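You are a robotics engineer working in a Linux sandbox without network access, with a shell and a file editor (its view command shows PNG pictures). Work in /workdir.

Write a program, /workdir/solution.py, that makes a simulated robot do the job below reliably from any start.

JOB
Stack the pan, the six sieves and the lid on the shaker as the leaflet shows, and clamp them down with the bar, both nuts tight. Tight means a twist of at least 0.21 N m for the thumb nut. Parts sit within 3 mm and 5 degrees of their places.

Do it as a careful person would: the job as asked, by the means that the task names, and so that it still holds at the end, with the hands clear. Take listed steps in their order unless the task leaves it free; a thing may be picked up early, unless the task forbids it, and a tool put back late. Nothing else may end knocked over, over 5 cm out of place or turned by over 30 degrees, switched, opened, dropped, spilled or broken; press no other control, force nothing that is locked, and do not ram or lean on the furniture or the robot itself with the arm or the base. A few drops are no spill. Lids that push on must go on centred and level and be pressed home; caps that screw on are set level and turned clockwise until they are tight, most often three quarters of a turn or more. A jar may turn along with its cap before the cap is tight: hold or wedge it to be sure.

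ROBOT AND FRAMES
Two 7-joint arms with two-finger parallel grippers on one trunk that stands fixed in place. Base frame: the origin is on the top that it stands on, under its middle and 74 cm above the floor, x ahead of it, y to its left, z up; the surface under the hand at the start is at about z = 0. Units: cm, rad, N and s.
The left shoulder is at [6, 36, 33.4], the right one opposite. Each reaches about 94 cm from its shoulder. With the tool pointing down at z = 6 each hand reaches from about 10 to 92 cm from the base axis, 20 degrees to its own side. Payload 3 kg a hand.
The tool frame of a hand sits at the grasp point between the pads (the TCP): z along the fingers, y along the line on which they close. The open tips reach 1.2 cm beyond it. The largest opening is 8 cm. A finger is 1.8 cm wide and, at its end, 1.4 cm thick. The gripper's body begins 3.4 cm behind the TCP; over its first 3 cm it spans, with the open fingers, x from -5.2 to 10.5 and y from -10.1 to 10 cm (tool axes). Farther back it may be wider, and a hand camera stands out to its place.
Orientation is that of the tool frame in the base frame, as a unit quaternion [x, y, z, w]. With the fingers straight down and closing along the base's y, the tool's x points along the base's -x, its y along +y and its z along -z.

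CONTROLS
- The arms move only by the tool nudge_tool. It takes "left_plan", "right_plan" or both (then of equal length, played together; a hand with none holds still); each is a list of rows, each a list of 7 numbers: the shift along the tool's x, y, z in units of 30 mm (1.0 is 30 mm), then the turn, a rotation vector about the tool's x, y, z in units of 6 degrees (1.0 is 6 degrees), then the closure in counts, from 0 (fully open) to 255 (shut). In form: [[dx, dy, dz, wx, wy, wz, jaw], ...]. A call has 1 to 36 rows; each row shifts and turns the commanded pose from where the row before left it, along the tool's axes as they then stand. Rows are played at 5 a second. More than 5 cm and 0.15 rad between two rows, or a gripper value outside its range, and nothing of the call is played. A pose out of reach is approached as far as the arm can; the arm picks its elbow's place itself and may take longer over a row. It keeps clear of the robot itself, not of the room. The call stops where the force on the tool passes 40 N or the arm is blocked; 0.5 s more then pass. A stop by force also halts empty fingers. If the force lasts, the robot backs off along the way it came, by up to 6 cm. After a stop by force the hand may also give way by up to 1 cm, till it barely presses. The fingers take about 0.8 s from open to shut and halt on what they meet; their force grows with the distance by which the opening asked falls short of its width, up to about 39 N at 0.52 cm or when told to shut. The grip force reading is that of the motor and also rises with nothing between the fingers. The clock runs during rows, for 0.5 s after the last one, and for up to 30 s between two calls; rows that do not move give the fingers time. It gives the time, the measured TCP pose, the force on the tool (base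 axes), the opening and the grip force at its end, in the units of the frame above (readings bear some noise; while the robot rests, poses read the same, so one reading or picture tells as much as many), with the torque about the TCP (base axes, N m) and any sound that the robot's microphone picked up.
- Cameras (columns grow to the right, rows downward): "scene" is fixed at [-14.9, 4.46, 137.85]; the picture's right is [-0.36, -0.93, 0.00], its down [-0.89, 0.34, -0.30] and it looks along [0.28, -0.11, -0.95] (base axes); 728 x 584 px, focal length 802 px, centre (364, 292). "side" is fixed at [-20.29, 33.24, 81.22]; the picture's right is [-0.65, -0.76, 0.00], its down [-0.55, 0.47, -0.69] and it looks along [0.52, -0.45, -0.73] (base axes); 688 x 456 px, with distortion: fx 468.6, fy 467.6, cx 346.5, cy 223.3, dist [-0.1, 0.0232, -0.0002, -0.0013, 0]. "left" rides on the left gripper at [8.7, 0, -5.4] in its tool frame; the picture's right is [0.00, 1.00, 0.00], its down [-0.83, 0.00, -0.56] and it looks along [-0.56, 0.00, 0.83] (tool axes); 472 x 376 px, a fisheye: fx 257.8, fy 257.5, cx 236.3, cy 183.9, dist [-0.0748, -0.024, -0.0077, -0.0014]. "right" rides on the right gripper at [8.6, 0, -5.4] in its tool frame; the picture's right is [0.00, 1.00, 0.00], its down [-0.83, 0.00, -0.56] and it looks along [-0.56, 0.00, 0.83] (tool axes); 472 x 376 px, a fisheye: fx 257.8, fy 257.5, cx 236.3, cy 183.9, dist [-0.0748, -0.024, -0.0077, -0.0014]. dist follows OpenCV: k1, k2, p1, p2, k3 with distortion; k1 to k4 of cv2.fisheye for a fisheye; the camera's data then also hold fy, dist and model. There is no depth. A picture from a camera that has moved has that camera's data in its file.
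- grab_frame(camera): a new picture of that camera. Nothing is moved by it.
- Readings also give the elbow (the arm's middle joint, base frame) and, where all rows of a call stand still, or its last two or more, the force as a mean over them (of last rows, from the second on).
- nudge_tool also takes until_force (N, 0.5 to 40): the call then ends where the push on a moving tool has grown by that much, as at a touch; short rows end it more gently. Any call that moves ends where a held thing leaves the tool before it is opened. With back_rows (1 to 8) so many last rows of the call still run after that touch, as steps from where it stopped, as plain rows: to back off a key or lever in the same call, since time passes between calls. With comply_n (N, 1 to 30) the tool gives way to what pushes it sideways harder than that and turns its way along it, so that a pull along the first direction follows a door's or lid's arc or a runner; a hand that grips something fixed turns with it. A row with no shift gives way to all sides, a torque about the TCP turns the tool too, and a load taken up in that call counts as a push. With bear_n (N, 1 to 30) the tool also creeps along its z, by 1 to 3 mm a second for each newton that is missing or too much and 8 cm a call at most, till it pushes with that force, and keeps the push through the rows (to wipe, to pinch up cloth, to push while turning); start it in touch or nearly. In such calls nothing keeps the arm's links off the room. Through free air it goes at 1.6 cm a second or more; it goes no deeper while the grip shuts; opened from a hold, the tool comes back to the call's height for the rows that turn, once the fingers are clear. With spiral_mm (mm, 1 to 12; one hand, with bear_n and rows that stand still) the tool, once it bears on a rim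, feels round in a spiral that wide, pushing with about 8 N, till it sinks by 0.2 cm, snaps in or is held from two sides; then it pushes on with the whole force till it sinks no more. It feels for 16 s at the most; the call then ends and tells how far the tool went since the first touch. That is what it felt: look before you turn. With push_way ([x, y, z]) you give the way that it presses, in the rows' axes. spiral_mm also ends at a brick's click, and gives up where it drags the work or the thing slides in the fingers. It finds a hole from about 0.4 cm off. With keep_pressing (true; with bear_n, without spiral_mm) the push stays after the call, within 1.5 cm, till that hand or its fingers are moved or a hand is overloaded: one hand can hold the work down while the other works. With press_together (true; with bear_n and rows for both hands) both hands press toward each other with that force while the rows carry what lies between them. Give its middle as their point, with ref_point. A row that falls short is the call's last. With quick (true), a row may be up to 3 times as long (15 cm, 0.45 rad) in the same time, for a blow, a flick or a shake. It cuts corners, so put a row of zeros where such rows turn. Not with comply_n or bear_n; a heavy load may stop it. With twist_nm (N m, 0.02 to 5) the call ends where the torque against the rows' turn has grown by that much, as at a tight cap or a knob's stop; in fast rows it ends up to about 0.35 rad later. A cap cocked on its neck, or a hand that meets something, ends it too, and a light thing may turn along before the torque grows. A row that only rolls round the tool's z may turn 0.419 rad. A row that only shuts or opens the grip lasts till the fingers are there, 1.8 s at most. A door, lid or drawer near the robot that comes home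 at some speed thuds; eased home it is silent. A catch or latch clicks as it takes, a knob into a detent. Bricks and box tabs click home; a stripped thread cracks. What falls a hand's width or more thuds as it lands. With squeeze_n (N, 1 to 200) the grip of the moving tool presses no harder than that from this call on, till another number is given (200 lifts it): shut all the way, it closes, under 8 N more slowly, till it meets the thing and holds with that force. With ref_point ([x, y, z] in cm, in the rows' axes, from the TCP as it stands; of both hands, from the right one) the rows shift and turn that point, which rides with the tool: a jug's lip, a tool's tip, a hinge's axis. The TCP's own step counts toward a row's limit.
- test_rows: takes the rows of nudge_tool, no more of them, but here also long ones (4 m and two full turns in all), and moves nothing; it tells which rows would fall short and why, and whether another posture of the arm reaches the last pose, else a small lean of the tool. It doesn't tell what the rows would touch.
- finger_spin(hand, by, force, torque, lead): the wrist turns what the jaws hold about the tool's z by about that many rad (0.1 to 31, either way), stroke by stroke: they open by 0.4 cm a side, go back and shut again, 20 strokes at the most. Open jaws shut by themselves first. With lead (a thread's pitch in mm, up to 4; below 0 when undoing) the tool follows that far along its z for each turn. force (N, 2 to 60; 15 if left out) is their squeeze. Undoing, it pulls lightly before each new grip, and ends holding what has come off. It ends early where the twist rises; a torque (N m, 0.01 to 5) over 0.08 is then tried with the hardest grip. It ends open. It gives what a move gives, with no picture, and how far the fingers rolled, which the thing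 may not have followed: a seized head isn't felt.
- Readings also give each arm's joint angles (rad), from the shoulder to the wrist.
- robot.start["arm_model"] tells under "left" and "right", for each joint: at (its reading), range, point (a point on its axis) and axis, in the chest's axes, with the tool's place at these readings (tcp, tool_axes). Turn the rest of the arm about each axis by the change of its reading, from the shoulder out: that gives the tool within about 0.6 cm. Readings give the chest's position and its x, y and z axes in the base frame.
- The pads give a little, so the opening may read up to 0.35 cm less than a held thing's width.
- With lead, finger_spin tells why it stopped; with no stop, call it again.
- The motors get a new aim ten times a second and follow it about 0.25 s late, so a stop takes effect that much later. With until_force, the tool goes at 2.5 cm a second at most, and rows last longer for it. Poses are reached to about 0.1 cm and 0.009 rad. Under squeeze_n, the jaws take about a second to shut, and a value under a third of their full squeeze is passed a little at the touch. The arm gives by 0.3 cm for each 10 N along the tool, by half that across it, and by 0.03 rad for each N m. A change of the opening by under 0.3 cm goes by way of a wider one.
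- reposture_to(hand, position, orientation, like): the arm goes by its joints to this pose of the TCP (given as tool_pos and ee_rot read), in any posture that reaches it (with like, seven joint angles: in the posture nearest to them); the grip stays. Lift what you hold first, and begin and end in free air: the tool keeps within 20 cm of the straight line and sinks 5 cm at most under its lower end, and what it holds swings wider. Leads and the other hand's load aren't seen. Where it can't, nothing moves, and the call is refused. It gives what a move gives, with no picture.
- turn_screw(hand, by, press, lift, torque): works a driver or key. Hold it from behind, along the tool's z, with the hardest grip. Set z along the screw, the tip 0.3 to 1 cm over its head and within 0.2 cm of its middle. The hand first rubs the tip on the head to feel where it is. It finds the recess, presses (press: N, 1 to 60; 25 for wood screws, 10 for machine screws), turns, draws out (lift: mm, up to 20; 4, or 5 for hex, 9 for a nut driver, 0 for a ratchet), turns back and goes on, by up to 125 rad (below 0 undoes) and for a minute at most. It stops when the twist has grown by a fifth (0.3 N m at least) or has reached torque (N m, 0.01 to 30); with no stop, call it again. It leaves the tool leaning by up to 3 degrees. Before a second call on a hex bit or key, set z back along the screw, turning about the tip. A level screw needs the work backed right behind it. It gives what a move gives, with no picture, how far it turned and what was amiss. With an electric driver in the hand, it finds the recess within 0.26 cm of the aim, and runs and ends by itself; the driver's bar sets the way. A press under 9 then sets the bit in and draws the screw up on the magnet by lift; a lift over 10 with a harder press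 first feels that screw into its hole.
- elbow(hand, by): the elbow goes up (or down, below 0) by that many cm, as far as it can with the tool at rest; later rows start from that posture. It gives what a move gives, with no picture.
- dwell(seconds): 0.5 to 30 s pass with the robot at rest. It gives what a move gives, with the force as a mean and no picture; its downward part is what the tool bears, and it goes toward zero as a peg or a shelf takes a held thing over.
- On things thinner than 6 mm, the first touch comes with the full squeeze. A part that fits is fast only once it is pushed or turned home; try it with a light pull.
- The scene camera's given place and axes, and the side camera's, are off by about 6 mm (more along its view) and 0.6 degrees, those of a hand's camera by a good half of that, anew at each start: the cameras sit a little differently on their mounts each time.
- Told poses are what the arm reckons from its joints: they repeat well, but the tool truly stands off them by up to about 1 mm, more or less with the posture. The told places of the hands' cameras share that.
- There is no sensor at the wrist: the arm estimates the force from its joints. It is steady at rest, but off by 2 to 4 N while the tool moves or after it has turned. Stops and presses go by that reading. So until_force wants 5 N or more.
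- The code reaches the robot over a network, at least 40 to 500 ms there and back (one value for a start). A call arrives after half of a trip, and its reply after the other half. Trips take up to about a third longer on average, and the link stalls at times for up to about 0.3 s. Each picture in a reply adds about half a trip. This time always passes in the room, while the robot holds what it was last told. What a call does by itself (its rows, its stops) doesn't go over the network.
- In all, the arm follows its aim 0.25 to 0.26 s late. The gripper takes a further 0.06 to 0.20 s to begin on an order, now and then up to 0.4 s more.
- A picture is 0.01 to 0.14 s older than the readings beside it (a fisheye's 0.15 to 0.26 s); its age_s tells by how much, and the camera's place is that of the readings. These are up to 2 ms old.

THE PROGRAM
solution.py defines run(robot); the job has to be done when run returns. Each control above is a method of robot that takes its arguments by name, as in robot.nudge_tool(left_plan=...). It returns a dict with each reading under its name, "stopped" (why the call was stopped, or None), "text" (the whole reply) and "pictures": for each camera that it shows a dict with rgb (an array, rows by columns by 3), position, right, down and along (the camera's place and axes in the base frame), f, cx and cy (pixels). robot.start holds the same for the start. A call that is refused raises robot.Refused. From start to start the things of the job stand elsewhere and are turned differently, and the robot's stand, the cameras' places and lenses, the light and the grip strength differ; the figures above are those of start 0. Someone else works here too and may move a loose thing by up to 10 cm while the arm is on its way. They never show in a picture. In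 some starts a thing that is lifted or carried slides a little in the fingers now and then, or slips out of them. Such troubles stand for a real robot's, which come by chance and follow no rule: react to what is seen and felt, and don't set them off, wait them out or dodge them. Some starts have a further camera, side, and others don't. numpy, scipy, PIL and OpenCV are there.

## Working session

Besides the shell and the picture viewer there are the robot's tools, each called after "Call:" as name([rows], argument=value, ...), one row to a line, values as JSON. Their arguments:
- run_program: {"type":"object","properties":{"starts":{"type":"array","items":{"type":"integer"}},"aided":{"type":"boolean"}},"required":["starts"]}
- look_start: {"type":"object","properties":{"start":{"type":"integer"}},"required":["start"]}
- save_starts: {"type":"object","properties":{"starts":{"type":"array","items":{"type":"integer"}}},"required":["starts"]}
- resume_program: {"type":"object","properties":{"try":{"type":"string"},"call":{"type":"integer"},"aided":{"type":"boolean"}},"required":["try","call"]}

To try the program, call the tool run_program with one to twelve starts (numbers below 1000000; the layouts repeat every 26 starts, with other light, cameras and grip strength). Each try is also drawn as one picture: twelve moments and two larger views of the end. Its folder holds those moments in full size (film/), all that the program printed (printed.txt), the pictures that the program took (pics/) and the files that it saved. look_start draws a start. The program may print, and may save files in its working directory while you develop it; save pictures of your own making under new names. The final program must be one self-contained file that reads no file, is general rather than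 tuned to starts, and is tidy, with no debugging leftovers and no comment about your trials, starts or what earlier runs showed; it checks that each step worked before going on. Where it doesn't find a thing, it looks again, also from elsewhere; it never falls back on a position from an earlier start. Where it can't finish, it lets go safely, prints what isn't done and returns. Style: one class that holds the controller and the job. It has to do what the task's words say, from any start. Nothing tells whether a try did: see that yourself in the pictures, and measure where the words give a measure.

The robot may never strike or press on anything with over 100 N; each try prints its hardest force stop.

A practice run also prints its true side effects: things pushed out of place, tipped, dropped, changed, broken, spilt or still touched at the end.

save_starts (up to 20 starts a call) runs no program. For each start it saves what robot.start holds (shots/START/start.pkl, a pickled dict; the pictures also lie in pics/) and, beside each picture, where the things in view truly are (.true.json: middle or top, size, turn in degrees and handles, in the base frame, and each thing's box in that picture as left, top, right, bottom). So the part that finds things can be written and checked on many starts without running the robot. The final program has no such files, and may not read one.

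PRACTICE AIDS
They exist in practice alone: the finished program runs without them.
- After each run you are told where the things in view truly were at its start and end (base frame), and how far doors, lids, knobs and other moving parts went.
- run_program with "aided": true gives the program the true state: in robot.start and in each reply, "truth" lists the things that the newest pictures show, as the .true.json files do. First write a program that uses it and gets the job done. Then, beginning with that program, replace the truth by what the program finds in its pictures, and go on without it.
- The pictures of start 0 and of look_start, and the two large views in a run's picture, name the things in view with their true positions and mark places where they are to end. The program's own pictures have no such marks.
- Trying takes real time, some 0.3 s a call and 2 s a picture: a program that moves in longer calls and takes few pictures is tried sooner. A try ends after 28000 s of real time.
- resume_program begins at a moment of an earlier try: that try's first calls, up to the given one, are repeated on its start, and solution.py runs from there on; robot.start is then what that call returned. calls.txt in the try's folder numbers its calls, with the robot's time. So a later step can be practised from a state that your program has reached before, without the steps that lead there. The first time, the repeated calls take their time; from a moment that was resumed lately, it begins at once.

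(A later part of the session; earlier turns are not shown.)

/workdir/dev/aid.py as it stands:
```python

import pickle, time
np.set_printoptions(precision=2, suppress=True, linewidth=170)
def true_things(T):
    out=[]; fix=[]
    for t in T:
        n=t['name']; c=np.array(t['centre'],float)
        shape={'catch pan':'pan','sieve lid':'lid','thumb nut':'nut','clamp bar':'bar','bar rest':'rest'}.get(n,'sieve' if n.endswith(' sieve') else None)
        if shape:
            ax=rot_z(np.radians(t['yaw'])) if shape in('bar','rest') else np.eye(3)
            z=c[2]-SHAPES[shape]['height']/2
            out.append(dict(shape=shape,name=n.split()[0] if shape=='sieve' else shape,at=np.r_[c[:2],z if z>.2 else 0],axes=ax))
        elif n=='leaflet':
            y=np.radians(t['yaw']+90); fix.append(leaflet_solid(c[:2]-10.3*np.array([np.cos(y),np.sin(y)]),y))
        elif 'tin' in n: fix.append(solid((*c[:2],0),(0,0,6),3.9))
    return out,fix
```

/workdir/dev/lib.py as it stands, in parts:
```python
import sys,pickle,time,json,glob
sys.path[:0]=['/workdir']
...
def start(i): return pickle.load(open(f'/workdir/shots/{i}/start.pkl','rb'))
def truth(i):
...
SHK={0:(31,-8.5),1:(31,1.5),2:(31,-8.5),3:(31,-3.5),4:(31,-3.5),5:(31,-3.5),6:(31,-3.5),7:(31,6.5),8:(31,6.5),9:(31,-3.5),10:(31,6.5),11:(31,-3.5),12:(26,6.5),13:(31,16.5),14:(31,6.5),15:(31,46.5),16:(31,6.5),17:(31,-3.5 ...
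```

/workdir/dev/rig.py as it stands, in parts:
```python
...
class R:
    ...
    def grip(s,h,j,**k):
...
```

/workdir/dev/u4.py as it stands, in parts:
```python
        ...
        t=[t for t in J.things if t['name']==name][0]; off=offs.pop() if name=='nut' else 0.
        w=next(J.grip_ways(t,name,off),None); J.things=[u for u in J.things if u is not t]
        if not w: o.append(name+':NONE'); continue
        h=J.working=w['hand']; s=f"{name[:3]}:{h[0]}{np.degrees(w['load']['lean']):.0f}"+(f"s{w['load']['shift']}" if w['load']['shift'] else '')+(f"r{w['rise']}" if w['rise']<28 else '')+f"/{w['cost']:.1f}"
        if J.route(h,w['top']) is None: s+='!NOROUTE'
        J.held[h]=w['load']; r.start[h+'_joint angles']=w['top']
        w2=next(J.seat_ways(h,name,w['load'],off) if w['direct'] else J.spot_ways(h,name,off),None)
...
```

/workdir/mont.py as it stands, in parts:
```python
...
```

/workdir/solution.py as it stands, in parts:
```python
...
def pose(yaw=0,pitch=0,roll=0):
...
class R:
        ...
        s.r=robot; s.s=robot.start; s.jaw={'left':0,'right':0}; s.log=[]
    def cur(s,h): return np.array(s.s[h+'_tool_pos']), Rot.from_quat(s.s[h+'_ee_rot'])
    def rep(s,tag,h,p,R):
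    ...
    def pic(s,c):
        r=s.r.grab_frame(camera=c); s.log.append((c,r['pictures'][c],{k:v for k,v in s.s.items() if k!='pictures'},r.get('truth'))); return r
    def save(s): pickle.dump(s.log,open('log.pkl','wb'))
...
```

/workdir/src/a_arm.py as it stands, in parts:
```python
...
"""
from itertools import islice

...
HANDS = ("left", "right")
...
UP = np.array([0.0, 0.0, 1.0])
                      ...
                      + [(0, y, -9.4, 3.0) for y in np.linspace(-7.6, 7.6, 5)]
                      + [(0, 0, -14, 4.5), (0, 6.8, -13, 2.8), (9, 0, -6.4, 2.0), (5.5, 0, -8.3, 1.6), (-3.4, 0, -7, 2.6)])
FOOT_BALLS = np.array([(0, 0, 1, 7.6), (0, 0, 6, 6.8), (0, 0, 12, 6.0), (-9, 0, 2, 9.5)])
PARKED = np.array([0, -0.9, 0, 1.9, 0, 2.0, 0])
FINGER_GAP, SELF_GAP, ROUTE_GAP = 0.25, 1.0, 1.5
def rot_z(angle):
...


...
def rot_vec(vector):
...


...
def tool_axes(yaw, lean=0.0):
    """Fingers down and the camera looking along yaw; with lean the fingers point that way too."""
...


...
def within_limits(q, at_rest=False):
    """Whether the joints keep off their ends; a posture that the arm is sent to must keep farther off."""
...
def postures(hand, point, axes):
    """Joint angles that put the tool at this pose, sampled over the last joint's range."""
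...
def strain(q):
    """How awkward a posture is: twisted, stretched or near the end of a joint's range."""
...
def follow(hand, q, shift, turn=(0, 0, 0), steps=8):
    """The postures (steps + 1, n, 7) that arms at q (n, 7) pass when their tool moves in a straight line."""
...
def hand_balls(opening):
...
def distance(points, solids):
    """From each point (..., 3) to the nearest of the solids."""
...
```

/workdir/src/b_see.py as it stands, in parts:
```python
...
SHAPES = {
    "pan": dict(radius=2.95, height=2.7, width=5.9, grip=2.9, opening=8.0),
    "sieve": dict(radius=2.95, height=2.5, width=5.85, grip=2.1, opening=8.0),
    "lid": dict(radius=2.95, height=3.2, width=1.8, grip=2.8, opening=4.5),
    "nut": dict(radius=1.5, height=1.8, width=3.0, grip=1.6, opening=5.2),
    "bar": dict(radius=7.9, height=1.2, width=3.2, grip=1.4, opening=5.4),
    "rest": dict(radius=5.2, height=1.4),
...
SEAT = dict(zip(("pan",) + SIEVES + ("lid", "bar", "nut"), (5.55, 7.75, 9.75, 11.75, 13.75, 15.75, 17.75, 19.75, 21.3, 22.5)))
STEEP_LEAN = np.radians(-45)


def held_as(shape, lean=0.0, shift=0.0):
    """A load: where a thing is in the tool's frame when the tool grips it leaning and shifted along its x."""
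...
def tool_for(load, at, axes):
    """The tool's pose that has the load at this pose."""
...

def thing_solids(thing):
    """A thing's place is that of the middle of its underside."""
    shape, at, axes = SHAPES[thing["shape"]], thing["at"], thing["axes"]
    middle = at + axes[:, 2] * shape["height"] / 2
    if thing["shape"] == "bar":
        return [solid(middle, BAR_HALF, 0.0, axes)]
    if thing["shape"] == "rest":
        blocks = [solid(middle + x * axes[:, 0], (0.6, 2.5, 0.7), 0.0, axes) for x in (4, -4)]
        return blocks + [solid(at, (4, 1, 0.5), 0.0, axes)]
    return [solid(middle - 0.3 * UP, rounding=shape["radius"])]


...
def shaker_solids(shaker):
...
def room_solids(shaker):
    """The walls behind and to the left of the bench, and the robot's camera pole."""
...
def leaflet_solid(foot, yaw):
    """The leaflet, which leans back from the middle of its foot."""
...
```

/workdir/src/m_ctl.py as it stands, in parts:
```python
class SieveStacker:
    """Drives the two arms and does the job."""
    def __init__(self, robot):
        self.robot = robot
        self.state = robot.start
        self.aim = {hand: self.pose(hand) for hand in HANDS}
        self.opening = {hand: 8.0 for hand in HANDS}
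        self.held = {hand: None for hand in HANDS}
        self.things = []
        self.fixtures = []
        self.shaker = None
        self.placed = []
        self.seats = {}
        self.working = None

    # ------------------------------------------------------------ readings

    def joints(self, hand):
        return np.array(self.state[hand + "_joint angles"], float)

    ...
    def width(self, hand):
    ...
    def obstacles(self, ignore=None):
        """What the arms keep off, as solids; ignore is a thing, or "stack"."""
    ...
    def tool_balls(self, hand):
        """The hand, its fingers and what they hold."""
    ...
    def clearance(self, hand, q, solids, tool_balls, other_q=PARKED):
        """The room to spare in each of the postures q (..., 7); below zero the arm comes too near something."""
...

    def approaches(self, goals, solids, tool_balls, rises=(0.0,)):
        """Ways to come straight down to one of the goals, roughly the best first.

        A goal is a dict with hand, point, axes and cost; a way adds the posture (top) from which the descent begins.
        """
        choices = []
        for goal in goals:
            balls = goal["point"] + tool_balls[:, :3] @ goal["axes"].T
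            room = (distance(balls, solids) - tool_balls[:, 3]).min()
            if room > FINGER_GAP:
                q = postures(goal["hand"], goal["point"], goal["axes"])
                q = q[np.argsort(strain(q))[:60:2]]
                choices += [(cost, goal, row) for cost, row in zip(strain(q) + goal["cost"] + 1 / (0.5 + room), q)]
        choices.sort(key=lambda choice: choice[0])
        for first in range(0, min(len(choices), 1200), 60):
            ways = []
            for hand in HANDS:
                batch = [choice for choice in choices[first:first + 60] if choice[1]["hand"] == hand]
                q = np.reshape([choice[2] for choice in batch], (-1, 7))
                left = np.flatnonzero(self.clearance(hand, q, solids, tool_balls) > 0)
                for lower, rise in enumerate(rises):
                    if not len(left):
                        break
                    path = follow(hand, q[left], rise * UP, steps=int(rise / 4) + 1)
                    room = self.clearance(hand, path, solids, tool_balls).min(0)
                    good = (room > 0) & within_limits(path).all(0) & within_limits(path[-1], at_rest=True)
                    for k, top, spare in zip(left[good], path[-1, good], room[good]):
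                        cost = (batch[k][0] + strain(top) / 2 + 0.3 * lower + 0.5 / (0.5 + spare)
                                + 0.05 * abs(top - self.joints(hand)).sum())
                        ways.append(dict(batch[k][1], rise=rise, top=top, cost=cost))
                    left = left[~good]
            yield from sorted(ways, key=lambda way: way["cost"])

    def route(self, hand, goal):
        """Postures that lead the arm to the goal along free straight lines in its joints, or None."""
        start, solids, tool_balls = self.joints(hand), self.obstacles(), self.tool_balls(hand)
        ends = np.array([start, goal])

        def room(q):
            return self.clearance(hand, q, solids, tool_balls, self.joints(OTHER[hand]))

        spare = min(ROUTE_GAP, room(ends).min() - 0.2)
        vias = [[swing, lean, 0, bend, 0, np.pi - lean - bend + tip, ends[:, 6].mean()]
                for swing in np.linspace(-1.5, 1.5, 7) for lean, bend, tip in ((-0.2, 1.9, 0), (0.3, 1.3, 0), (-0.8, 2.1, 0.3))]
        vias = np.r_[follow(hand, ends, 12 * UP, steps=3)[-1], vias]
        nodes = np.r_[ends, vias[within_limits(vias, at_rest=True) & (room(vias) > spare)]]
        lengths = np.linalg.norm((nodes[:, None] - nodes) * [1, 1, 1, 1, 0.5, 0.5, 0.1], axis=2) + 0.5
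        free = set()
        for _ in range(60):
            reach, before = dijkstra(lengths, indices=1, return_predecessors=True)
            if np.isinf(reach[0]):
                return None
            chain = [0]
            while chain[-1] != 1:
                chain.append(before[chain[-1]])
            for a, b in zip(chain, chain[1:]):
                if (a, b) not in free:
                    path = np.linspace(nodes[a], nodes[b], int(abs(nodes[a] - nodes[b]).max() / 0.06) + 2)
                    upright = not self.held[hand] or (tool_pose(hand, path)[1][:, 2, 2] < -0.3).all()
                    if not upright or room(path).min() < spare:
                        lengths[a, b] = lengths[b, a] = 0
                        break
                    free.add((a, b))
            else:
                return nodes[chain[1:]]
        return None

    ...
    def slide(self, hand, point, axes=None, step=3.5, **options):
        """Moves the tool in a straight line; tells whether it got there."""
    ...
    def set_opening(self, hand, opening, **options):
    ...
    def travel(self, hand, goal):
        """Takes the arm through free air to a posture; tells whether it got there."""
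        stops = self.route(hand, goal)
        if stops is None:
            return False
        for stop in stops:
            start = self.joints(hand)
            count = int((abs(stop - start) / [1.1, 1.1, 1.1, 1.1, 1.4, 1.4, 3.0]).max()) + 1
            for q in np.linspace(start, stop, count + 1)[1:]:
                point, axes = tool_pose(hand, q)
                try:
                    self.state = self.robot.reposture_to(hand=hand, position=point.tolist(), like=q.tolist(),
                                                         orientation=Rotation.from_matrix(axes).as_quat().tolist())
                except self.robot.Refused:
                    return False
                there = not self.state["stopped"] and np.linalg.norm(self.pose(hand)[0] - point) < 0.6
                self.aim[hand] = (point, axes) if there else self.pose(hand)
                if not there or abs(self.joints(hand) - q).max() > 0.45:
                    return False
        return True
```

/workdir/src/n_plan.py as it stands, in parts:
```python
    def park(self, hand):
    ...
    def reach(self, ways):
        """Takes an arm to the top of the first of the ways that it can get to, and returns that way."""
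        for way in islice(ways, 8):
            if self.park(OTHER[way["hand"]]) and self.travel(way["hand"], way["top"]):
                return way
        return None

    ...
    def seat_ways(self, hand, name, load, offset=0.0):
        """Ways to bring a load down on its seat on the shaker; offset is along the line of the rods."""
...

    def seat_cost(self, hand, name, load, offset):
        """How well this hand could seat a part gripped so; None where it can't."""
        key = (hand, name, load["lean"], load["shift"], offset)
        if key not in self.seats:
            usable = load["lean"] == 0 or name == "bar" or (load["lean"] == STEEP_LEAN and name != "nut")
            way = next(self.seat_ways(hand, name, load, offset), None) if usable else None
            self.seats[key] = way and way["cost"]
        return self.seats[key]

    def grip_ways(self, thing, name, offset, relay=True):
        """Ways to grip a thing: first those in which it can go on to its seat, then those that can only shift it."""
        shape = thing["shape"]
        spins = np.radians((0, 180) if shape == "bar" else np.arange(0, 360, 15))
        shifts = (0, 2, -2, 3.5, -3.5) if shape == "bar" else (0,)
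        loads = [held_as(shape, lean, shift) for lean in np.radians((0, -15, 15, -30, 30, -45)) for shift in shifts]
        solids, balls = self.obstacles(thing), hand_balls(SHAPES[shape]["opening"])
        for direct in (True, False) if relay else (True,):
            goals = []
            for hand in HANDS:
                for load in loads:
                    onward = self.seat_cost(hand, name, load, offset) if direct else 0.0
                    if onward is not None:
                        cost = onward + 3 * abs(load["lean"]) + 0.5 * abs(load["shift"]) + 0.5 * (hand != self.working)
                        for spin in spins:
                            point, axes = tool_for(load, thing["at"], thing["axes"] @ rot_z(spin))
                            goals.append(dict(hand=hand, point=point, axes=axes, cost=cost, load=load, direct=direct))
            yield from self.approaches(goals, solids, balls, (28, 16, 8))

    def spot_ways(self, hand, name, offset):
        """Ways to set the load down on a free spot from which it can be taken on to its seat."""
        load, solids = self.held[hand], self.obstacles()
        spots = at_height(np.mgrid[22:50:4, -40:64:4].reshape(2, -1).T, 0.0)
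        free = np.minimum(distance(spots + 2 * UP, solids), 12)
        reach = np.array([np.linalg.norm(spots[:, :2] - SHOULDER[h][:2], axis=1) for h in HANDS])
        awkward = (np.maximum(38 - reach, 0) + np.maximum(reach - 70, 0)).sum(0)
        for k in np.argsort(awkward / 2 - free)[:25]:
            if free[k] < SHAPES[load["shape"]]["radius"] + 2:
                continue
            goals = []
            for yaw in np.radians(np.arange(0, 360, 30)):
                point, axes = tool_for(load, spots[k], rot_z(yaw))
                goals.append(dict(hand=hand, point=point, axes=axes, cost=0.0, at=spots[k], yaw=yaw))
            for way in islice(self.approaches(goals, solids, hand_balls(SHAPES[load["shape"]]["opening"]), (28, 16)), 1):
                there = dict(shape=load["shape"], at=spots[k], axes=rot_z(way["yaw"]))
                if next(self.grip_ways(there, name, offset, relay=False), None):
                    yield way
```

```bash
cd /workdir; sed -i 's/(9, 0, -6.4, 2.0), (5.5, 0, -8.3, 1.6), (-3.4, 0, -7, 2.6)\])/(9, 0, -6.4, 1.9), (5.5, 0, -8.3, 1.6)]\n                      + [(-3.7, y, z, 1.6) for y in (-0.5, 0.5) for z in (-6, -8)])/' src/a_arm.py
cat > dev/u6.py <<'E'
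from lib import *
import itertools
exec(open('aid.py').read())
class FR: pass
for i,name in((25,'orange'),(15,'purple'),(22,'orange'),(7,'purple')):
    r=FR(); r.start=dict(start(i)); 
    for h in HANDS: r.start[h+'_joint angles']=PARKED
    J=SieveStacker(r); J.things,fix=true_things(truth(i)); J.shaker=np.r_[SHK[i],0.]
    J.fixtures=fix+shaker_solids(J.shaker)+room_solids(J.shaker)
    order=('pan',)+SIEVES; J.placed=list(order[:order.index(name)])
    J.things=[t for t in J.things if t['name'] not in J.placed]
    t=[t for t in J.things if t['name']==name][0]; S=J.obstacles(t); B=hand_balls(7.6)
    res=[]
    for h,yaw,lean in itertools.product(HANDS,range(0,360,10),(0,-7,7,-15,15,-22,22,-30,30,-37,-45,-55)):
        A=tool_axes(np.radians(yaw),np.radians(lean)); p=t['at']+2.1*UP
        g=(distance(p+B[:,:3]@A.T,S)-B[:,3]).min()
        if g<0: continue
        Q=postures(h,p,A)
        if not len(Q): continue
        c=J.clearance(h,Q,S,B); k=c.argmax(); res.append((round(c[k],2),round(g,2),h,yaw,lean,Q[k].round(2).tolist()))
    print(i,name); [print('  ',*x) for x in sorted(res)[::-1][:6]]
E
cd dev; python u6.py
```

```text
25 orange
   0.19 0.79 right 40 -15 [0.66, 0.38, 0.58, 2.7, -0.21, 0.35, 0.74]
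   0.19 0.79 left 40 -15 [-2.48, -0.45, -2.52, 2.79, 0.09, -0.11, 1.82]
   0.08 0.68 right 130 15 [0.83, 0.46, 0.65, 2.55, 2.06, -0.09, -2.93]
   0.08 0.68 left 130 15 [2.06, 0.44, -0.57, 2.55, 0.76, 0.58, -3.22]
   0.03 0.63 right 130 7 [0.87, 0.54, 0.67, 2.46, 2.15, -0.28, -3.0]
   0.03 0.63 left 130 7 [-1.18, -0.38, 2.72, 2.63, 0.75, 0.34, -3.18]
15 purple
   2.28 2.88 left 10 -15 [0.07, 0.58, -1.06, 2.94, -1.83, -0.33, 1.03]
   2.08 3.85 left 10 -7 [-0.71, 0.31, -0.42, 2.9, -2.41, -0.04, 1.46]
   1.88 2.48 left 220 0 [-1.41, 0.27, 0.15, 2.93, -2.59, 0.07, -1.13]
   1.68 3.01 left 20 -15 [0.03, 0.61, -1.04, 2.92, -1.87, -0.38, 1.21]
   1.65 2.25 left 210 0 [-1.26, 0.28, 0.07, 2.91, -2.72, 0.05, -1.09]
   1.62 4.7 left 10 0 [-1.57, 0.27, 0.24, 2.96, -2.49, 0.1, 1.32]
22 orange
   2.61 5.5 left 250 15 [2.59, -0.54, 2.24, 2.95, -1.85, -0.37, -1.52]
   2.6 8.17 left 270 15 [-1.0, 0.43, -0.6, 2.92, -2.04, -0.26, -1.13]
   2.59 4.16 left 240 15 [-0.37, 0.61, -1.0, 2.97, -1.77, -0.43, -1.7]
   2.57 6.93 left 260 15 [-0.58, 0.56, -0.92, 2.98, -1.77, -0.42, -1.49]
   2.37 2.97 left 230 15 [-0.79, 0.45, -0.43, 2.78, -2.67, -0.22, -0.8]
   2.2 8.86 left 280 15 [-1.31, 0.41, -0.33, 2.88, -2.27, -0.21, -0.77]
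7 purple
   4.65 5.58 left 130 0 [0.95, 0.29, 0.3, 2.93, -2.18, 0.1, -0.59]
   4.46 5.06 left 130 7 [1.24, 0.3, -0.05, 2.94, -1.85, -0.06, -0.98]
   3.92 4.52 left 120 0 [0.82, 0.29, 0.41, 2.94, -2.13, 0.14, -0.84]
   3.86 4.46 right 290 -22 [1.35, 0.69, 0.08, 1.97, -2.39, -0.2, -1.24]
   3.81 4.46 left 290 -22 [0.1, 0.52, 1.01, 2.98, -1.06, 0.54, 1.0]
   3.62 4.22 right 300 -22 [1.38, 0.7, -0.01, 2.01, -2.03, -0.29, -1.78]
```

```bash
cd /workdir; cat > dev/u6.py <<'E'
from lib import *
import itertools
exec(open('aid.py').read())
class FR: pass
for i,name in((25,'orange'),(15,'purple'),(22,'orange')):
    r=FR(); r.start=dict(start(i)); 
    for h in HANDS: r.start[h+'_joint angles']=PARKED
    J=SieveStacker(r); J.things,fix=true_things(truth(i)); J.shaker=np.r_[SHK[i],0.]
    J.fixtures=fix+shaker_solids(J.shaker)+room_solids(J.shaker)
    order=('pan',)+SIEVES; J.placed=list(order[:order.index(name)])
    J.things=[t for t in J.things if t['name'] not in J.placed]
    t=[t for t in J.things if t['name']==name][0]; S=J.obstacles(t); B=hand_balls(7.6)
    res=[]
    for h,yaw,lean in itertools.product(HANDS,range(0,360,10),(0,-7,7,-15,15,-22,22,-30,30,-37,-45,-55)):
        A=tool_axes(np.radians(yaw),np.radians(lean)); p=t['at']+2.1*UP
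        g=(distance(p+B[:,:3]@A.T,S)-B[:,3]).min()
        if g<0: continue
        Q=postures(h,p,A)
        if not len(Q): continue
        Q=Q[J.clearance(h,Q,S,B)>0]
        if not len(Q): continue
        out=np.r_[(p-SHOULDER[h])[:2],0]; out/=np.linalg.norm(out)
        for tag,v in(('up8',8*UP),('up5',5*UP),('z',-8*A[:,2]),('out',6*UP+4*out),('sh',6*UP+np.array([3,0,0]))):
            P=follow(h,Q,v,steps=3); c=J.clearance(h,P,S,B).min(0); ok=(c>0)&within_limits(P).all(0)&within_limits(P[-1],True)
            if ok.any():
                k=np.where(ok,strain(P).max(0),99).argmin(); res.append((round(strain(P).max(0)[k],2),tag,round(c[k],2),round(g,2),h,yaw,lean,Q[k].round(2).tolist()))
    print(i,name)
    for tag in('up8','up5','z','out','sh'): [print('  ',*x) for x in sorted(r for r in res if r[1]==tag)[:2]]
E
cd dev; python u6.py
```

```text
25 orange
   0.37 up8 0.03 0.63 left 130 7 [1.37, 0.33, 0.05, 2.67, 0.2, 0.25, -2.78]
   0.44 up8 0.02 0.68 left 130 15 [1.46, 0.35, -0.04, 2.59, 0.35, 0.45, -2.93]
   0.37 up5 0.03 0.63 left 130 7 [1.37, 0.33, 0.05, 2.67, 0.2, 0.25, -2.78]
   0.44 up5 0.02 0.68 left 130 15 [1.46, 0.35, -0.04, 2.59, 0.35, 0.45, -2.93]
   0.19 z 0.19 0.79 right 40 -15 [0.99, 0.32, 0.34, 2.7, 0.14, 0.35, 0.49]
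   0.37 z 0.03 0.63 left 130 7 [1.37, 0.33, 0.05, 2.67, 0.2, 0.25, -2.78]
   0.18 out 0.19 0.79 right 40 -15 [0.99, 0.32, 0.34, 2.7, 0.14, 0.35, 0.49]
   0.37 out 0.02 0.63 left 130 7 [1.37, 0.33, 0.05, 2.67, 0.2, 0.25, -2.78]
   0.18 sh 0.19 0.79 right 40 -15 [0.99, 0.32, 0.34, 2.7, 0.14, 0.35, 0.49]
   0.65 sh 0.19 0.79 left 40 -15 [0.71, 0.46, 0.72, 2.72, 0.8, -0.09, 1.25]
15 purple
   3.95 up5 0.42 1.02 left 290 15 [-1.42, 0.4, -0.12, 2.88, -2.21, -0.18, -0.55]
   4.02 up5 0.31 0.91 left 280 7 [-1.51, 0.32, 0.07, 2.92, -2.32, -0.02, -0.52]
   1.37 z 0.58 1.18 left 120 -45 [-0.95, 0.28, -0.31, 2.95, 0.95, 0.8, -0.16]
   2.16 z 0.19 0.83 left 130 -45 [-0.02, 0.69, -1.06, 2.94, 1.41, 1.33, -0.34]
   2.15 out 0.58 1.18 left 120 -45 [0.0, 0.68, -1.05, 2.91, 1.32, 1.29, -0.37]
   2.49 out 0.08 0.68 left 110 -37 [0.3, 0.74, -1.15, 2.95, 1.39, 1.24, -0.41]
   4.05 sh 0.45 1.05 left 290 7 [-1.65, 0.33, 0.18, 2.93, -2.33, 0.01, -0.37]
   4.1 sh 0.31 0.91 left 280 7 [-1.53, 0.32, 0.08, 2.93, -2.3, -0.01, -0.55]
22 orange
   0.62 up8 0.31 6.11 left 60 -55 [-0.98, 0.37, -0.11, 2.82, -0.0, 0.91, -0.05]
   0.63 up8 0.31 6.75 left 70 -55 [-0.97, 0.38, -0.17, 2.82, 0.14, 0.92, -0.08]
   0.52 up5 0.31 6.11 left 60 -55 [-0.88, 0.38, -0.18, 2.82, 0.04, 0.91, -0.08]
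   0.53 up5 0.31 6.75 left 70 -55 [-0.97, 0.38, -0.17, 2.82, 0.14, 0.92, -0.08]
   0.31 z 0.31 6.11 left 60 -55 [-0.88, 0.38, -0.18, 2.82, 0.04, 0.91, -0.08]
   0.32 z 0.31 4.46 left 50 -55 [-0.79, 0.37, -0.19, 2.83, -0.05, 0.9, -0.08]
   0.31 out 0.31 6.11 left 60 -55 [-0.88, 0.38, -0.18, 2.82, 0.04, 0.91, -0.08]
   0.32 out 0.31 4.46 left 50 -55 [-0.79, 0.37, -0.19, 2.83, -0.05, 0.9, -0.08]
   0.36 sh 0.31 4.46 left 50 -55 [-0.79, 0.37, -0.19, 2.83, -0.05, 0.9, -0.08]
   0.36 sh 0.31 6.11 left 60 -55 [-0.88, 0.38, -0.18, 2.82, 0.04, 0.91, -0.08]
```

```bash
cd /workdir; python - <<'E'
p='/workdir/src/m_ctl.py'; s=open(p).read()
a=s.index("    def approaches(self"); b=s.index("    def route(self")
s=s[:a]+'''    def approaches(self, goals, solids, tool_balls, rises=(0.0,)):
        """Ways to come in a straight line to one of the goals, roughly the best first.

        A goal is a dict with hand, point, axes and cost. A way adds the shift (back) to where that line begins,
        and the posture (top) there. A rise of None stands for a short line along the fingers.
        """
        choices = []
        balls = np.array([goal["point"] + tool_balls[:, :3] @ goal["axes"].T for goal in goals]).reshape(-1, len(tool_balls), 3)
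        for goal, room in zip(goals, (distance(balls, solids) - tool_balls[:, 3]).min(1)):
            if room > FINGER_GAP:
                q = postures(goal["hand"], goal["point"], goal["axes"])
                q = q[np.argsort(strain(q))[:60:3]]
                choices += [(cost, goal, row) for cost, row in zip(strain(q) + goal["cost"] + 2 / (0.3 + room), q)]
        choices.sort(key=lambda choice: choice[0])
        for first in range(0, min(len(choices), 1800), 60):
            ways = []
            for hand in HANDS:
                batch = [choice for choice in choices[first:first + 60] if choice[1]["hand"] == hand]
                q = np.reshape([choice[2] for choice in batch], (-1, 7))
                left = np.flatnonzero(self.clearance(hand, q, solids, tool_balls) > 0)
                for lower, rise in enumerate(rises):
                    if not len(left):
                        break
                    back = np.array([-8 * batch[k][1]["axes"][:, 2] if rise is None else rise * UP for k in left])
                    path = follow(hand, q[left], back, steps=int(np.linalg.norm(back[0]) / 2.5) + 1)
                    room = self.clearance(hand, path, solids, tool_balls).min(0)
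                    good = (room > 0) & within_limits(path).all(0) & within_limits(path[-1], at_rest=True)
                    for k in np.flatnonzero(good):
                        cost, goal, _ = batch[left[k]]
                        cost += (strain(path[:, k]).max() / 2 + 0.3 * lower + 0.3 / (0.5 + room[k])
                                 + 0.05 * abs(path[-1, k] - self.joints(hand)).sum())
                        ways.append(dict(goal, back=back[k], top=path[-1, k], cost=cost))
                    left = left[~good]
            yield from sorted(ways, key=lambda way: way["cost"])

'''+s[b:]
s=s.replace("vias = np.r_[follow(hand, ends, 12 * UP, steps=3)[-1], vias]","vias = np.r_[follow(hand, ends, 12 * UP, steps=3)[-1], self.trail[hand][-6:] + vias]")
s=s.replace("[:, 2, 2] < -0.3).all()","[:, 2, 2] < 0).all()")
s=s.replace("        self.working = None\n","        self.working = None\n        self.trail = {hand: [] for hand in HANDS}\n")
s=s.replace('''            start = self.joints(hand)
            count =''','''            start = self.joints(hand)
            self.trail[hand].append(start)
            count =''')
open(p,'w').write(s)

p='/workdir/src/n_plan.py'; s=open(p).read()
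a=s.index("    def seat_cost(self"); b=s.index("    def spot_ways(self")
s=s[:a]+'''    def seat_cost(self, hand, name, load, offset):
        """How well this hand could seat a part gripped so; None where it can't."""
        key = (hand, name, load["lean"], load["shift"], offset)
        if key not in self.seats:
            way = next(self.seat_ways(hand, name, load, offset), None)
            self.seats[key] = way and way["cost"]
        return self.seats[key]

    def grip_ways(self, thing, name, offset, direct):
        """Ways to grip a thing: so that it can go directly on to its seat, or else anyhow."""
        shape = thing["shape"]
        leans, shifts, rolls = GRIPS[shape if shape in GRIPS else "disc"][not direct]
        spins = (0, 180) if shape == "bar" else range(0, 360, 15 if direct else 10)
        goals = []
        for hand, lean, shift in product(HANDS, np.radians(leans), shifts):
            load = held_as(shape, lean, shift)
            onward = self.seat_cost(hand, name, load, offset) if direct else 0.0
            for spin, roll in product(np.radians(spins), np.radians(rolls)) if onward is not None else ():
                cost = onward + 2.5 * abs(lean) + 0.3 * abs(shift) + 8 * abs(roll) + 0.5 * (hand != self.working)
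                goal = dict(hand=hand, cost=cost, load=load, spin=spin, roll=roll, direct=direct)
                goal["point"], goal["axes"] = grip_pose(thing, goal)
                goals.append(goal)
        return self.approaches(goals, self.obstacles(thing), hand_balls(SHAPES[shape]["opening"]), (28, 16, 8, None))

    def pick_ways(self, thing, name, offset):
        """An awkward direct grip gives way to shifting the thing to a better spot first."""
        direct = self.grip_ways(thing, name, offset, True)
        first = list(islice(direct, 4))
        easy = [way for way in first if way["cost"] < AWKWARD or thing.get("shifted")]
        yield from easy
        yield from islice(self.grip_ways(thing, name, offset, False), 4)
        yield from first[len(easy):]

'''+s[b:]
s=s.replace("if next(self.grip_ways(there, name, offset, relay=False), None):","if next(self.grip_ways(there, name, offset, True), None):")
s=s.replace("for way in islice(ways, 8):","for way in islice(ways, 12):")
open(p,'w').write(s)

p='/workdir/src/b_see.py'; s=open(p).read()
s=s.replace("STEEP_LEAN = np.radians(-45)\n",'''
# Leans (degrees), shifts along the thing and rolls (degrees) of grips: those that can seat it, and those that can lift it.
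ANY_LEAN = (0, -7, 7, -15, 15, -22, -30, 30, -37, -45, -55)
GRIPS = {
    "disc": (((0, -45), (0,), (0,)), (ANY_LEAN, (0,), (0,))),
    "nut": (((0,), (0,), (0,)), (ANY_LEAN, (0,), (0,))),
    "bar": (((0, -15, 15), (0, 2, -2), (0,)), ((0, -15, 15, -30, 30, -45), np.linspace(-6.4, 6.4, 9), (0, -9, 9))),
}
AWKWARD = 7.5
''')
s=s.replace('''def thing_solids(thing):''','''def grip_pose(thing, grip):
    """The tool's pose for gripping a thing; a grip that is rolled sideways stands a little higher."""
    at = thing["at"] + 2.2 * abs(grip["roll"]) * UP
    return tool_for(grip["load"], at, thing["axes"] @ rot_z(grip["spin"]) @ rot_vec([grip["roll"], 0, 0]))


def thing_solids(thing):''')
s=s.replace('grip=1.4, opening=5.4','grip=1.45, opening=4.4').replace('grip=2.9, opening=8.0','grip=2.9, opening=7.7').replace('grip=2.1, opening=8.0','grip=2.1, opening=7.7').replace("grip=1.6, opening=5.2","grip=1.6, opening=4.8")
open(p,'w').write(s)
p='/workdir/src/a_arm.py'; s=open(p).read()
s=s.replace("import islice","import islice, product")
open(p,'w').write(s)
p='/workdir/dev/u4.py'; s=open(p).read()
s=s.replace("J.grip_ways(t,name,off)","J.pick_ways(t,name,off)").replace("""(f"r{w['rise']}" if w['rise']<28 else '')""","""(f"r{w['back'][2]:.0f}" if w['back'][2]<28 else '')+('R' if w['roll'] else '')""").replace("""f"s{w['load']['shift']}\"""","""f"s{w['load']['shift']:.1f}\"""")
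s=s.replace("r.start[h+'_joint angles']=w['top']","r.start[h+'_joint angles']=w['top']; J.trail[h]=[PARKED]")
open(p,'w').write(s)
E
cd dev; export OMP_NUM_THREADS=1; (python u4.py $(seq 0 12) > /tmp/o1 2>&1 & python u4.py $(seq 13 25) > /tmp/o2 2>&1; wait); cat /tmp/o1 /tmp/o2
```

```text
0 pan:r-22/2.1>RELAY[42. 32.]+ pur:l0/3.7 blu:r0/3.3 gre:r-45/6.4 yel:l0/3.8 ora:r0/3.3 red:r-45/6.9 lid:r0/2.1 bar:l0s2.0r16/6.9 nut:l7r16/2.1>RELAY[ 42. -24.] nut:r0/4.9 9.5
1 pan:r0/2.9 pur:l0/3.2 blu:r0r16/3.7 gre:l0/3.5 yel:r0/3.4 ora:l0/2.7 red:l0/2.8 lid:l0/2.2 bar:r0s6.4r8/5.3>RELAY[38. 24.] nut:r0/3.8 nut:r0/2.8 5.2
2 pan:l0r16/4.2 pur:r0/3.8 blu:r0/2.8 gre:r-45/6.6 yel:r0/2.7 ora:r0/2.7 red:l0r16/3.7 lid:l0/3.5 bar:l0/2.5 nut:l0/3.2 nut:r0/6.6+ 8.4
3 pan:l0/3.5 pur:r0/3.3 blu:r0/3.0 gre:r0/2.3 yel:l0/3.6 ora:r0/2.9 red:r0/2.5 lid:l0/2.7 bar:l0/1.8 nut:l0/3.6 nut:l0/3.5 5.0
4 pan:r0/3.3 pur:r0/2.9 blu:l0/3.2 gre:l0/3.1 yel:r0/2.9 ora:r0/4.6+ red:r-45/7.1 lid:r0/1.8 bar:l0/2.2 nut:l0/2.5 nut:r0/3.6 5.6
5 pan:l0/3.8 pur:l0/3.2 blu:r0/2.9 gre:l0/3.5 yel:l0/2.4 ora:r0/3.0 red:r-45/7.1 lid:r0/1.5 bar:l15R/4.5>RELAY[38. 28.] nut:l0/5.0 nut:l0/2.7 4.7
6 pan:r-45/6.7 pur:r7r8/2.1>RELAY[42. 12.] blu:r0/2.8 gre:l0/4.0 yel:l0/2.8 ora:l0/3.0 red:l0/2.6 lid:r0/1.8 bar:r0/2.5 nut:r0/3.8 nut:l0/3.4 8.8
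7 pan:l-45/7.4 pur:r0r16/5.6!NOROUTE!NOROUTE2 blu:l0/3.5 gre:l0/3.5 yel:r0/4.0 ora:r0/2.9 red:r0/3.7 lid:r0/1.6 bar:l0s2.0/3.2 nut:r0/3.2 nut:r0/2.2 6.1
8 pan:l0/3.6 pur:l0/3.6 blu:r0/3.7 gre:l0/3.1 yel:l0/2.3 ora:l0/3.7 red:l0/2.4 lid:l0/1.6 bar:l-15/3.1 nut:l0/4.4 nut:r0/3.0 4.9
9 pan:r0/3.0 pur:r0/3.3 blu:r-45/6.9 gre:r0/3.2 yel:r0/2.7 ora:r0/2.7 red:l0/2.7 lid:l0/2.5 bar:l0/1.4 nut:l0/3.0 nut:r0/4.3 4.5
10 pan:r0/3.3 pur:l0/3.8 blu:r0/3.5 gre:l0/3.0 yel:r7r8/3.4>RELAY[ 38. -12.]+ ora:l0/3.3 red:l0/2.0 lid:l0/2.6 bar:l0/1.6 nut:l0/3.1 nut:r0/3.2 4.6
11 pan:l-22/2.9>RELAY[46. -4.] pur:r0/3.2 blu:r0/2.7 gre:l0/3.4 yel:l0/2.9 ora:l0/3.0 red:l0/2.8 lid:l0/1.8 bar:r0s-1.6R/4.7>RELAY[30. 20.] nut:l0/3.1 nut:l7r16/1.7>RELAY[ 38. -24.]+ 12.7
12 pan:l0/4.1 pur:l0/3.8 blu:l0/5.3 gre:r0/4.2 yel:l0/3.4 ora:r0/3.8 red:r0/2.3 lid:r-45/5.0 bar:r0/2.3 nut:l0/3.0 nut:r0/2.9 5.9
13 pan:l0/4.7 pur:r0/4.0 blu:l0/4.2 gre:l0/5.2 yel:l-45/6.5 ora:l-45/6.4 red:r0/3.2 lid:r0/1.8 bar:l0s3.2/4.1>RELAY[38. -4.] nut:l0/2.5 nut:l0/4.0 8.3
14 pan:l7r16/2.4>RELAY[ 42. -24.] pur:r7r8/3.3>RELAY[ 42. -24.]+ blu:r0/3.6+ gre:r-45/7.3 yel:r0r8/4.0+ ora:l0/3.6 red:l0/2.8 lid:r0/2.6 bar:l-15/3.5 nut:l0/2.7 nut:r0/4.2 7.6
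15 pan:l-45/6.6 pur:l-45r6/6.8>RELAY[22.  0.]+ blu:l-45/6.2 gre:l-45/7.0 yel:l-45/6.7 ora:l-45/6.5 red:r15/2.7>RELAY[22.  0.] lid:l-45/4.4 bar:l-15/4.4 nut:l-15/1.8>RELAY[22.  0.] nut:l-15/1.6>RELAY[22.  0.] 6.5
16 pan:r0/4.1 pur:r0/3.7 blu:r0/2.7 gre:l0/3.4 yel:l0/2.7 ora:r0r8/4.4+ red:r0/2.2 lid:r0/1.4 bar:l0r8/7.4+ nut:l0r16/4.4 nut:l0/2.8 5.0
17 pan:l0/3.4 pur:l0/2.9 blu:r0r16/3.8 gre:l0/3.5 yel:r0/3.1 ora:r0/3.0 red:l0/3.2 lid:l0/2.2 bar:l0s-2.0/3.6 nut:l30/6.2>RELAY[ 38. -24.] nut:r0/3.9 4.5
18 pan:r0/3.7 pur:r0/3.6 blu:r0/3.2 gre:l0/4.5 yel:l0/3.8 ora:l-45/6.2 red:r0/2.9 lid:r0/1.5 bar:l-30s6.4R/7.8>RELAY[38. -4.] nut:l0/2.5 nut:l0/4.0 8.2
19 pan:l0/3.8 pur:l0/3.6 blu:r0/3.4 gre:r-45/6.9 yel:l-45/6.7 ora:r0/3.1 red:r0/2.6 lid:r0/2.2 bar:l0/2.6 nut:l30/3.7>RELAY[ 38. -28.] nut:r0/2.9 8.3
20 pan:l0/3.5 pur:r7r8/3.5>RELAY[ 42. -32.] blu:l0/3.7 gre:l0/3.7 yel:r0/3.3 ora:r0/2.8 red:l0/3.3 lid:r0/2.2 bar:r0/3.0 nut:r0/2.5 nut:r0/2.3 7.2
21 pan:r0r16/4.9 pur:l-45/7.1 blu:l-45/6.1 gre:r0/3.2 yel:l0/1.3>RELAY[ 46. -20.] ora:l-45/6.9 red:r0/3.0 lid:r0/1.7 bar:l-15/4.8 nut:r0/2.8 nut:r0/2.5 4.2
22 pan:l-45/7.1 pur:l-45/6.5 blu:l-45/7.4 gre:r0r8/5.2+ yel:l-45/6.7 ora:l-55/3.9>RELAY[ 38. -12.]+ red:r0/3.0 lid:r0/1.7 bar:l0/1.1>RELAY[22.  0.] nut:l-22/1.9>RELAY[22.  0.] nut:r0/5.4 4.9
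23 pan:l0/4.1 pur:r0/3.7 blu:l0/3.6 gre:l0/2.9 yel:r0/3.2 ora:r0/2.8 red:l0/3.7 lid:l0/1.7 bar:l0/2.2 nut:l0/2.8 nut:l0/3.6 4.0
24 pan:l0/3.8 pur:r0/3.4 blu:r0/2.8 gre:l-15r16/2.7>RELAY[34. 12.]+ yel:l0/3.1 ora:l0r16/3.4 red:r0/2.6 lid:l0/4.0 bar:r0/2.9 nut:l0/3.2 nut:l0/3.9 8.2
25 pan:l-22/2.9>RELAY[ 38. -24.] pur:l0/3.6 blu:r0/3.7 gre:l-7r8/3.1>RELAY[ 38. -24.] yel:r0/3.5 ora:r-15r8/4.4>RELAY[ 38. -24.]!NOROUTE2 red:r0/2.2 lid:r0/2.2 bar:r15/3.1 nut:l0/3.3 nut:l0/3.3 8.2
```

```bash
cd /workdir; cat > src/p_job.py <<'E'
    # ------------------------------------------------------------ picking up

    def holds(self, hand):
        """Whether the load is still between the fingers."""
        load = self.held[hand]
        if load and abs(self.width(hand) - SHAPES[load["shape"]]["width"] + 0.1) > 0.45:
            self.held[hand] = None
        return self.held[hand] is not None

    def take(self, thing, name, way):
        """From the top of a way: looks at the thing, grips it and lifts it; tells whether the hand then holds it."""
        hand, shape = way["hand"], SHAPES[thing["shape"]]
        top, planned = self.aim[hand], thing["at"]
        near = way["back"] * min(1, 7 / np.linalg.norm(way["back"]))
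        self.opening[hand] = shape["opening"]
        if np.linalg.norm(way["back"]) > 10:
            self.look(hand)
            if not self.knows(thing) or np.linalg.norm(thing["at"] - planned) > 2.5:
                return False
        point, axes = grip_pose(thing, way)
        if self.slide(hand, point + near, axes) and self.examine(hand, thing) and thing["name"] == name:
            point, axes = grip_pose(thing, way)
            self.slide(hand, point + 0.5 * near, axes)
            if self.slide(hand, point, step=0.5, until_force=10):
                self.set_opening(hand, 0, squeeze_n=SQUEEZE)
                self.held[hand] = dict(way["load"])
                self.things = [other for other in self.things if other is not thing]
                self.check_load(hand)
            self.slide(hand, point + near, step=2)
        self.slide(hand, *top)
        return self.holds(hand)

    def set_aside(self, hand, name, offset):
        load = self.held[hand]
        way = self.reach(self.spot_ways(hand, name, offset))
        point, axes = tool_for(load, way["at"], rot_z(way["yaw"]))
        self.slide(hand, point + 2 * UP, axes)
        self.check_load(hand)
        self.slide(hand, point - 0.6 * UP, step=0.15, until_force=8)
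        self.held[hand] = None
        self.set_opening(hand, SHAPES[load["shape"]]["opening"])
        self.slide(hand, point + way["back"])
        self.things.append(dict(shape=load["shape"], name=name, at=way["at"], axes=rot_z(way["yaw"]), shifted=True))

    def fetch(self, name, offset):
        for _ in range(6):
            thing = self.find(name)
            way = self.reach(self.pick_ways(thing, name, offset))
            if way and self.take(thing, name, way):
                if way["direct"]:
                    return way["hand"]
                self.set_aside(way["hand"], name, offset)

E
cat > dev/e.py <<'E'

SQUEEZE=30
LOG=[]
class Spy:
    def __init__(s,r): s.r=r; s.start=r.start; s.Refused=r.Refused; s.clock=0
    def __getattr__(s,n):
        def f(**k):
            o=getattr(s.r,n)(**k)
            if n!='grab_frame':
                h=k.get('hand') or ('left' if 'left_plan' in k else 'right')
                t=[l for l in o['text'].split('\n') if not l.startswith(('left_','right_','chest','clock'))]
                x=f" dq{abs(np.array(o[h+'_joint angles'])-k['like']).max():.2f}" if 'like' in k else ''
                print(n[:5],h[0],o[h+'_tool_pos'],'w',o[h+'_width'],'F',o[h+'_force'],f"dt{o['clock']-s.clock:.1f}"+x,o['stopped'] or '',t or ''); s.clock=o['clock']
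            return o
        return f
class Dev(SieveStacker):
    tag=''
    def snap(s,c,tag):
        r=s.robot.grab_frame(camera=c); LOG.append(dict(cam=c,tag=tag,pic=r['pictures'][c],state={k:v for k,v in s.state.items() if k!='pictures'},truth=r.get('truth'),aim=dict(s.aim),held=dict(s.held))); return r
    def look(s,h): s.snap(h,'top')
    def knows(s,t): return True
    def examine(s,h,t): s.snap(h,'near '+t['name']); return True
    def check_load(s,h): s.snap(h,'load')
    def find(s,n): return [t for t in s.things if t['name']==n][0]
    def calib(s,h):
        for yaw in (0,90,180,270):
            goals=[dict(hand=h,point=np.r_[s.shaker[:2],32]-rot_z(np.radians(yaw+d))[:,0]*a,axes=tool_axes(np.radians(yaw+d)),cost=abs(d)/30+abs(a-8)/8) for d in(0,-30,30) for a in(0,8,16)]
            if s.reach(s.approaches(goals,s.obstacles(),s.tool_balls(h))): s.snap(h,'calib')
        s.opening[h]=7
        for lean in(0,-45):
            way=s.reach(s.seat_ways(h,'pan',held_as('pan',np.radians(lean))))
            if way:
                for z in (12,4.5): s.slide(h,way['point']+z*UP); s.snap(h,'calib low')
                s.slide(h,way['point']+way['back'])
    def put(s,h,name,off):
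        load=s.held[h]; way=s.reach(s.seat_ways(h,name,load,off)); p=way['point']; s.working=h
        print('PUT',name,p,np.degrees(way['yaw']),way['top']); s.snap(h,'carry '+name)
        s.slide(h,p+{'bar':3.5,'nut':3.0}.get(name,1.5)*UP); s.snap(h,'above '+name)
        s.slide(h,p-1.2*UP,step=.15,until_force=8); print('TOUCH',name,(s.pose(h)[0]-p).round(2)); 
        if name=='nut':
            s.snap(h,'on nut'); s.snap('side','side')
            for k in range(3):
                s.state=s.robot.finger_spin(hand=h,by=20,force=15,torque=.3,lead=1.25); s.snap(h,'spun')
                if 'twist' in s.state['text']: break
            s.aim[h]=s.pose(h); p=s.aim[h][0]; way['back']=(31-p[2])*UP
        s.held[h]=None; s.set_opening(h,SHAPES[load['shape']]['width']+1.2); s.slide(h,p+4*UP); r=s.snap(h,'placed '+name); s.slide(h,p+way['back'])
        print('TRUE',[(t['name'],t['centre'],t['tilt']) for t in r['truth'] if name in t['name']]); s.placed.append(name)
def run(robot):
    J=Dev(Spy(robot)); J.shaker=np.array([30.98,-3.5,0]); T=list(robot.start['truth'])
    J.fixtures=shaker_solids(J.shaker)+room_solids(J.shaker)+[leaflet_solid((51.6,-3.5),0.)]
    try:
        for h in HANDS: J.park(h)
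        T+=[t for t in J.snap('scene','scene')['truth'] if not any(u['centre']==t['centre'] for u in T)]
        J.things,fix=true_things(T); J.fixtures+=fix
        for h in HANDS: J.calib(h)
        for name,off in [(n,0.) for n in ('pan',)+SIEVES+('lid','bar')]+[('nut',6.35),('nut',-6.35)]:
            J.put(J.fetch(name,off),name,off)
    finally: pickle.dump(LOG,open('log.pkl','wb'))
E
cat src/[a-y]_*.py dev/aid.py dev/e.py > solution.py; python -c "import solution"
```

```text
(no output)
```

Call:
run_program(starts=[4], aided=true)

```text
start 4: the program crashed; ended at 103 s after 195 calls; force stops 0; side effects: none; picture: runs/008_start4/film.png
truly, at the start (base frame, cm): catch pan middle [40.5, -22.8, 1.4], turned -67.0 degrees; purple sieve middle [17.9, 8.7, 1.3], turned 122.0 degrees; blue sieve middle [45.6, 5.3, 1.3], turned 78.0 degrees; green sieve middle [18.1, -25.4, 1.3], turned 36.0 degrees; yellow sieve middle [29.5, 22.2, 1.3], turned 144.0 degrees; orange sieve middle [7.2, 13.5, 1.3], turned -2.0 degrees; red sieve middle [29.5, -20.6, 1.3], turned 49.0 degrees; sieve lid middle [40.0, -40.1, 1.6], turned -123.0 degrees; clamp bar middle [49.7, 29.1, 0.6], turned -7.0 degrees; thumb nut middle [22.8, -32.7, 0.9], turned 2.0 degrees; thumb nut middle [52.6, -29.9, 0.9], turned 125.0 degrees; iron powder tin middle [65.0, -48.5, 4.5], turned -96.0 degrees; leaflet middle [61.9, -3.5, 13.3], turned -90.0 degrees
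truly, at the end (base frame, cm): catch pan middle [40.5, -22.8, 1.4], turned -67.0 degrees; purple sieve middle [17.9, 8.7, 1.3], turned 122.0 degrees; blue sieve middle [45.6, 5.3, 1.3], turned 78.0 degrees; green sieve middle [18.1, -25.4, 1.3], turned 36.0 degrees; yellow sieve middle [29.5, 22.2, 1.3], turned 144.0 degrees; orange sieve middle [7.2, 13.5, 1.3], turned -2.0 degrees; red sieve middle [29.5, -20.6, 1.3], turned 49.0 degrees; sieve lid middle [40.0, -40.1, 1.6], turned -123.0 degrees; clamp bar middle [49.7, 29.1, 0.6], turned -7.0 degrees; thumb nut middle [22.8, -32.7, 0.9], turned 2.0 degrees; thumb nut middle [52.6, -29.9, 0.9], turned 125.0 degrees; iron powder tin middle [65.0, -48.5, 4.5], turned -96.0 degrees; leaflet middle [61.9, -3.5, 13.3], turned -90.0 degrees
Traceback (most recent call last):
  File "solution.py", line 729, in run
    J.put(J.fetch(name,off),name,off)
    ~~~~~^^^^^^^^^^^^^^^^^^^^^^^^^^^^
  File "solution.py", line 708, in put
    load=s.held[h]; way=s.reach(s.seat_ways(h,name,load,off)); p=way['point']; s.working=h
         ~~~~~~^^^
KeyError: None
```

```bash
cd /workdir; head -c 5000 runs/008_start4/printed.txt; wc runs/008_start4/printed.txt
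```

```text
Traceback (most recent call last):
  File "solution.py", line 729, in run
    J.put(J.fetch(name,off),name,off)
    ~~~~~^^^^^^^^^^^^^^^^^^^^^^^^^^^^
  File "solution.py", line 708, in put
    load=s.held[h]; way=s.reach(s.seat_ways(h,name,load,off)); p=way['point']; s.working=h
         ~~~~~~^^^
KeyError: None
 12  49 531 runs/008_start4/printed.txt
```

```bash
cd /workdir; python - <<'E'
p='/workdir/dev/e.py'; s=open(p).read()
s=s.replace("            o=getattr(s.r,n)(**k)\n","""            try: o=getattr(s.r,n)(**k)
            except s.Refused as e:
                print('REFUSED',n,e,{a:np.round(b,2) if isinstance(b,list) else b for a,b in k.items() if 'plan' not in a}); s.bad=s.__dict__.get('bad',0)+1
                if s.bad>6: raise SystemExit
                raise
""")
open(p,'w').write(s)
E
cat src/[a-y]_*.py dev/aid.py dev/e.py > solution.py
```

```text
(no output)
```

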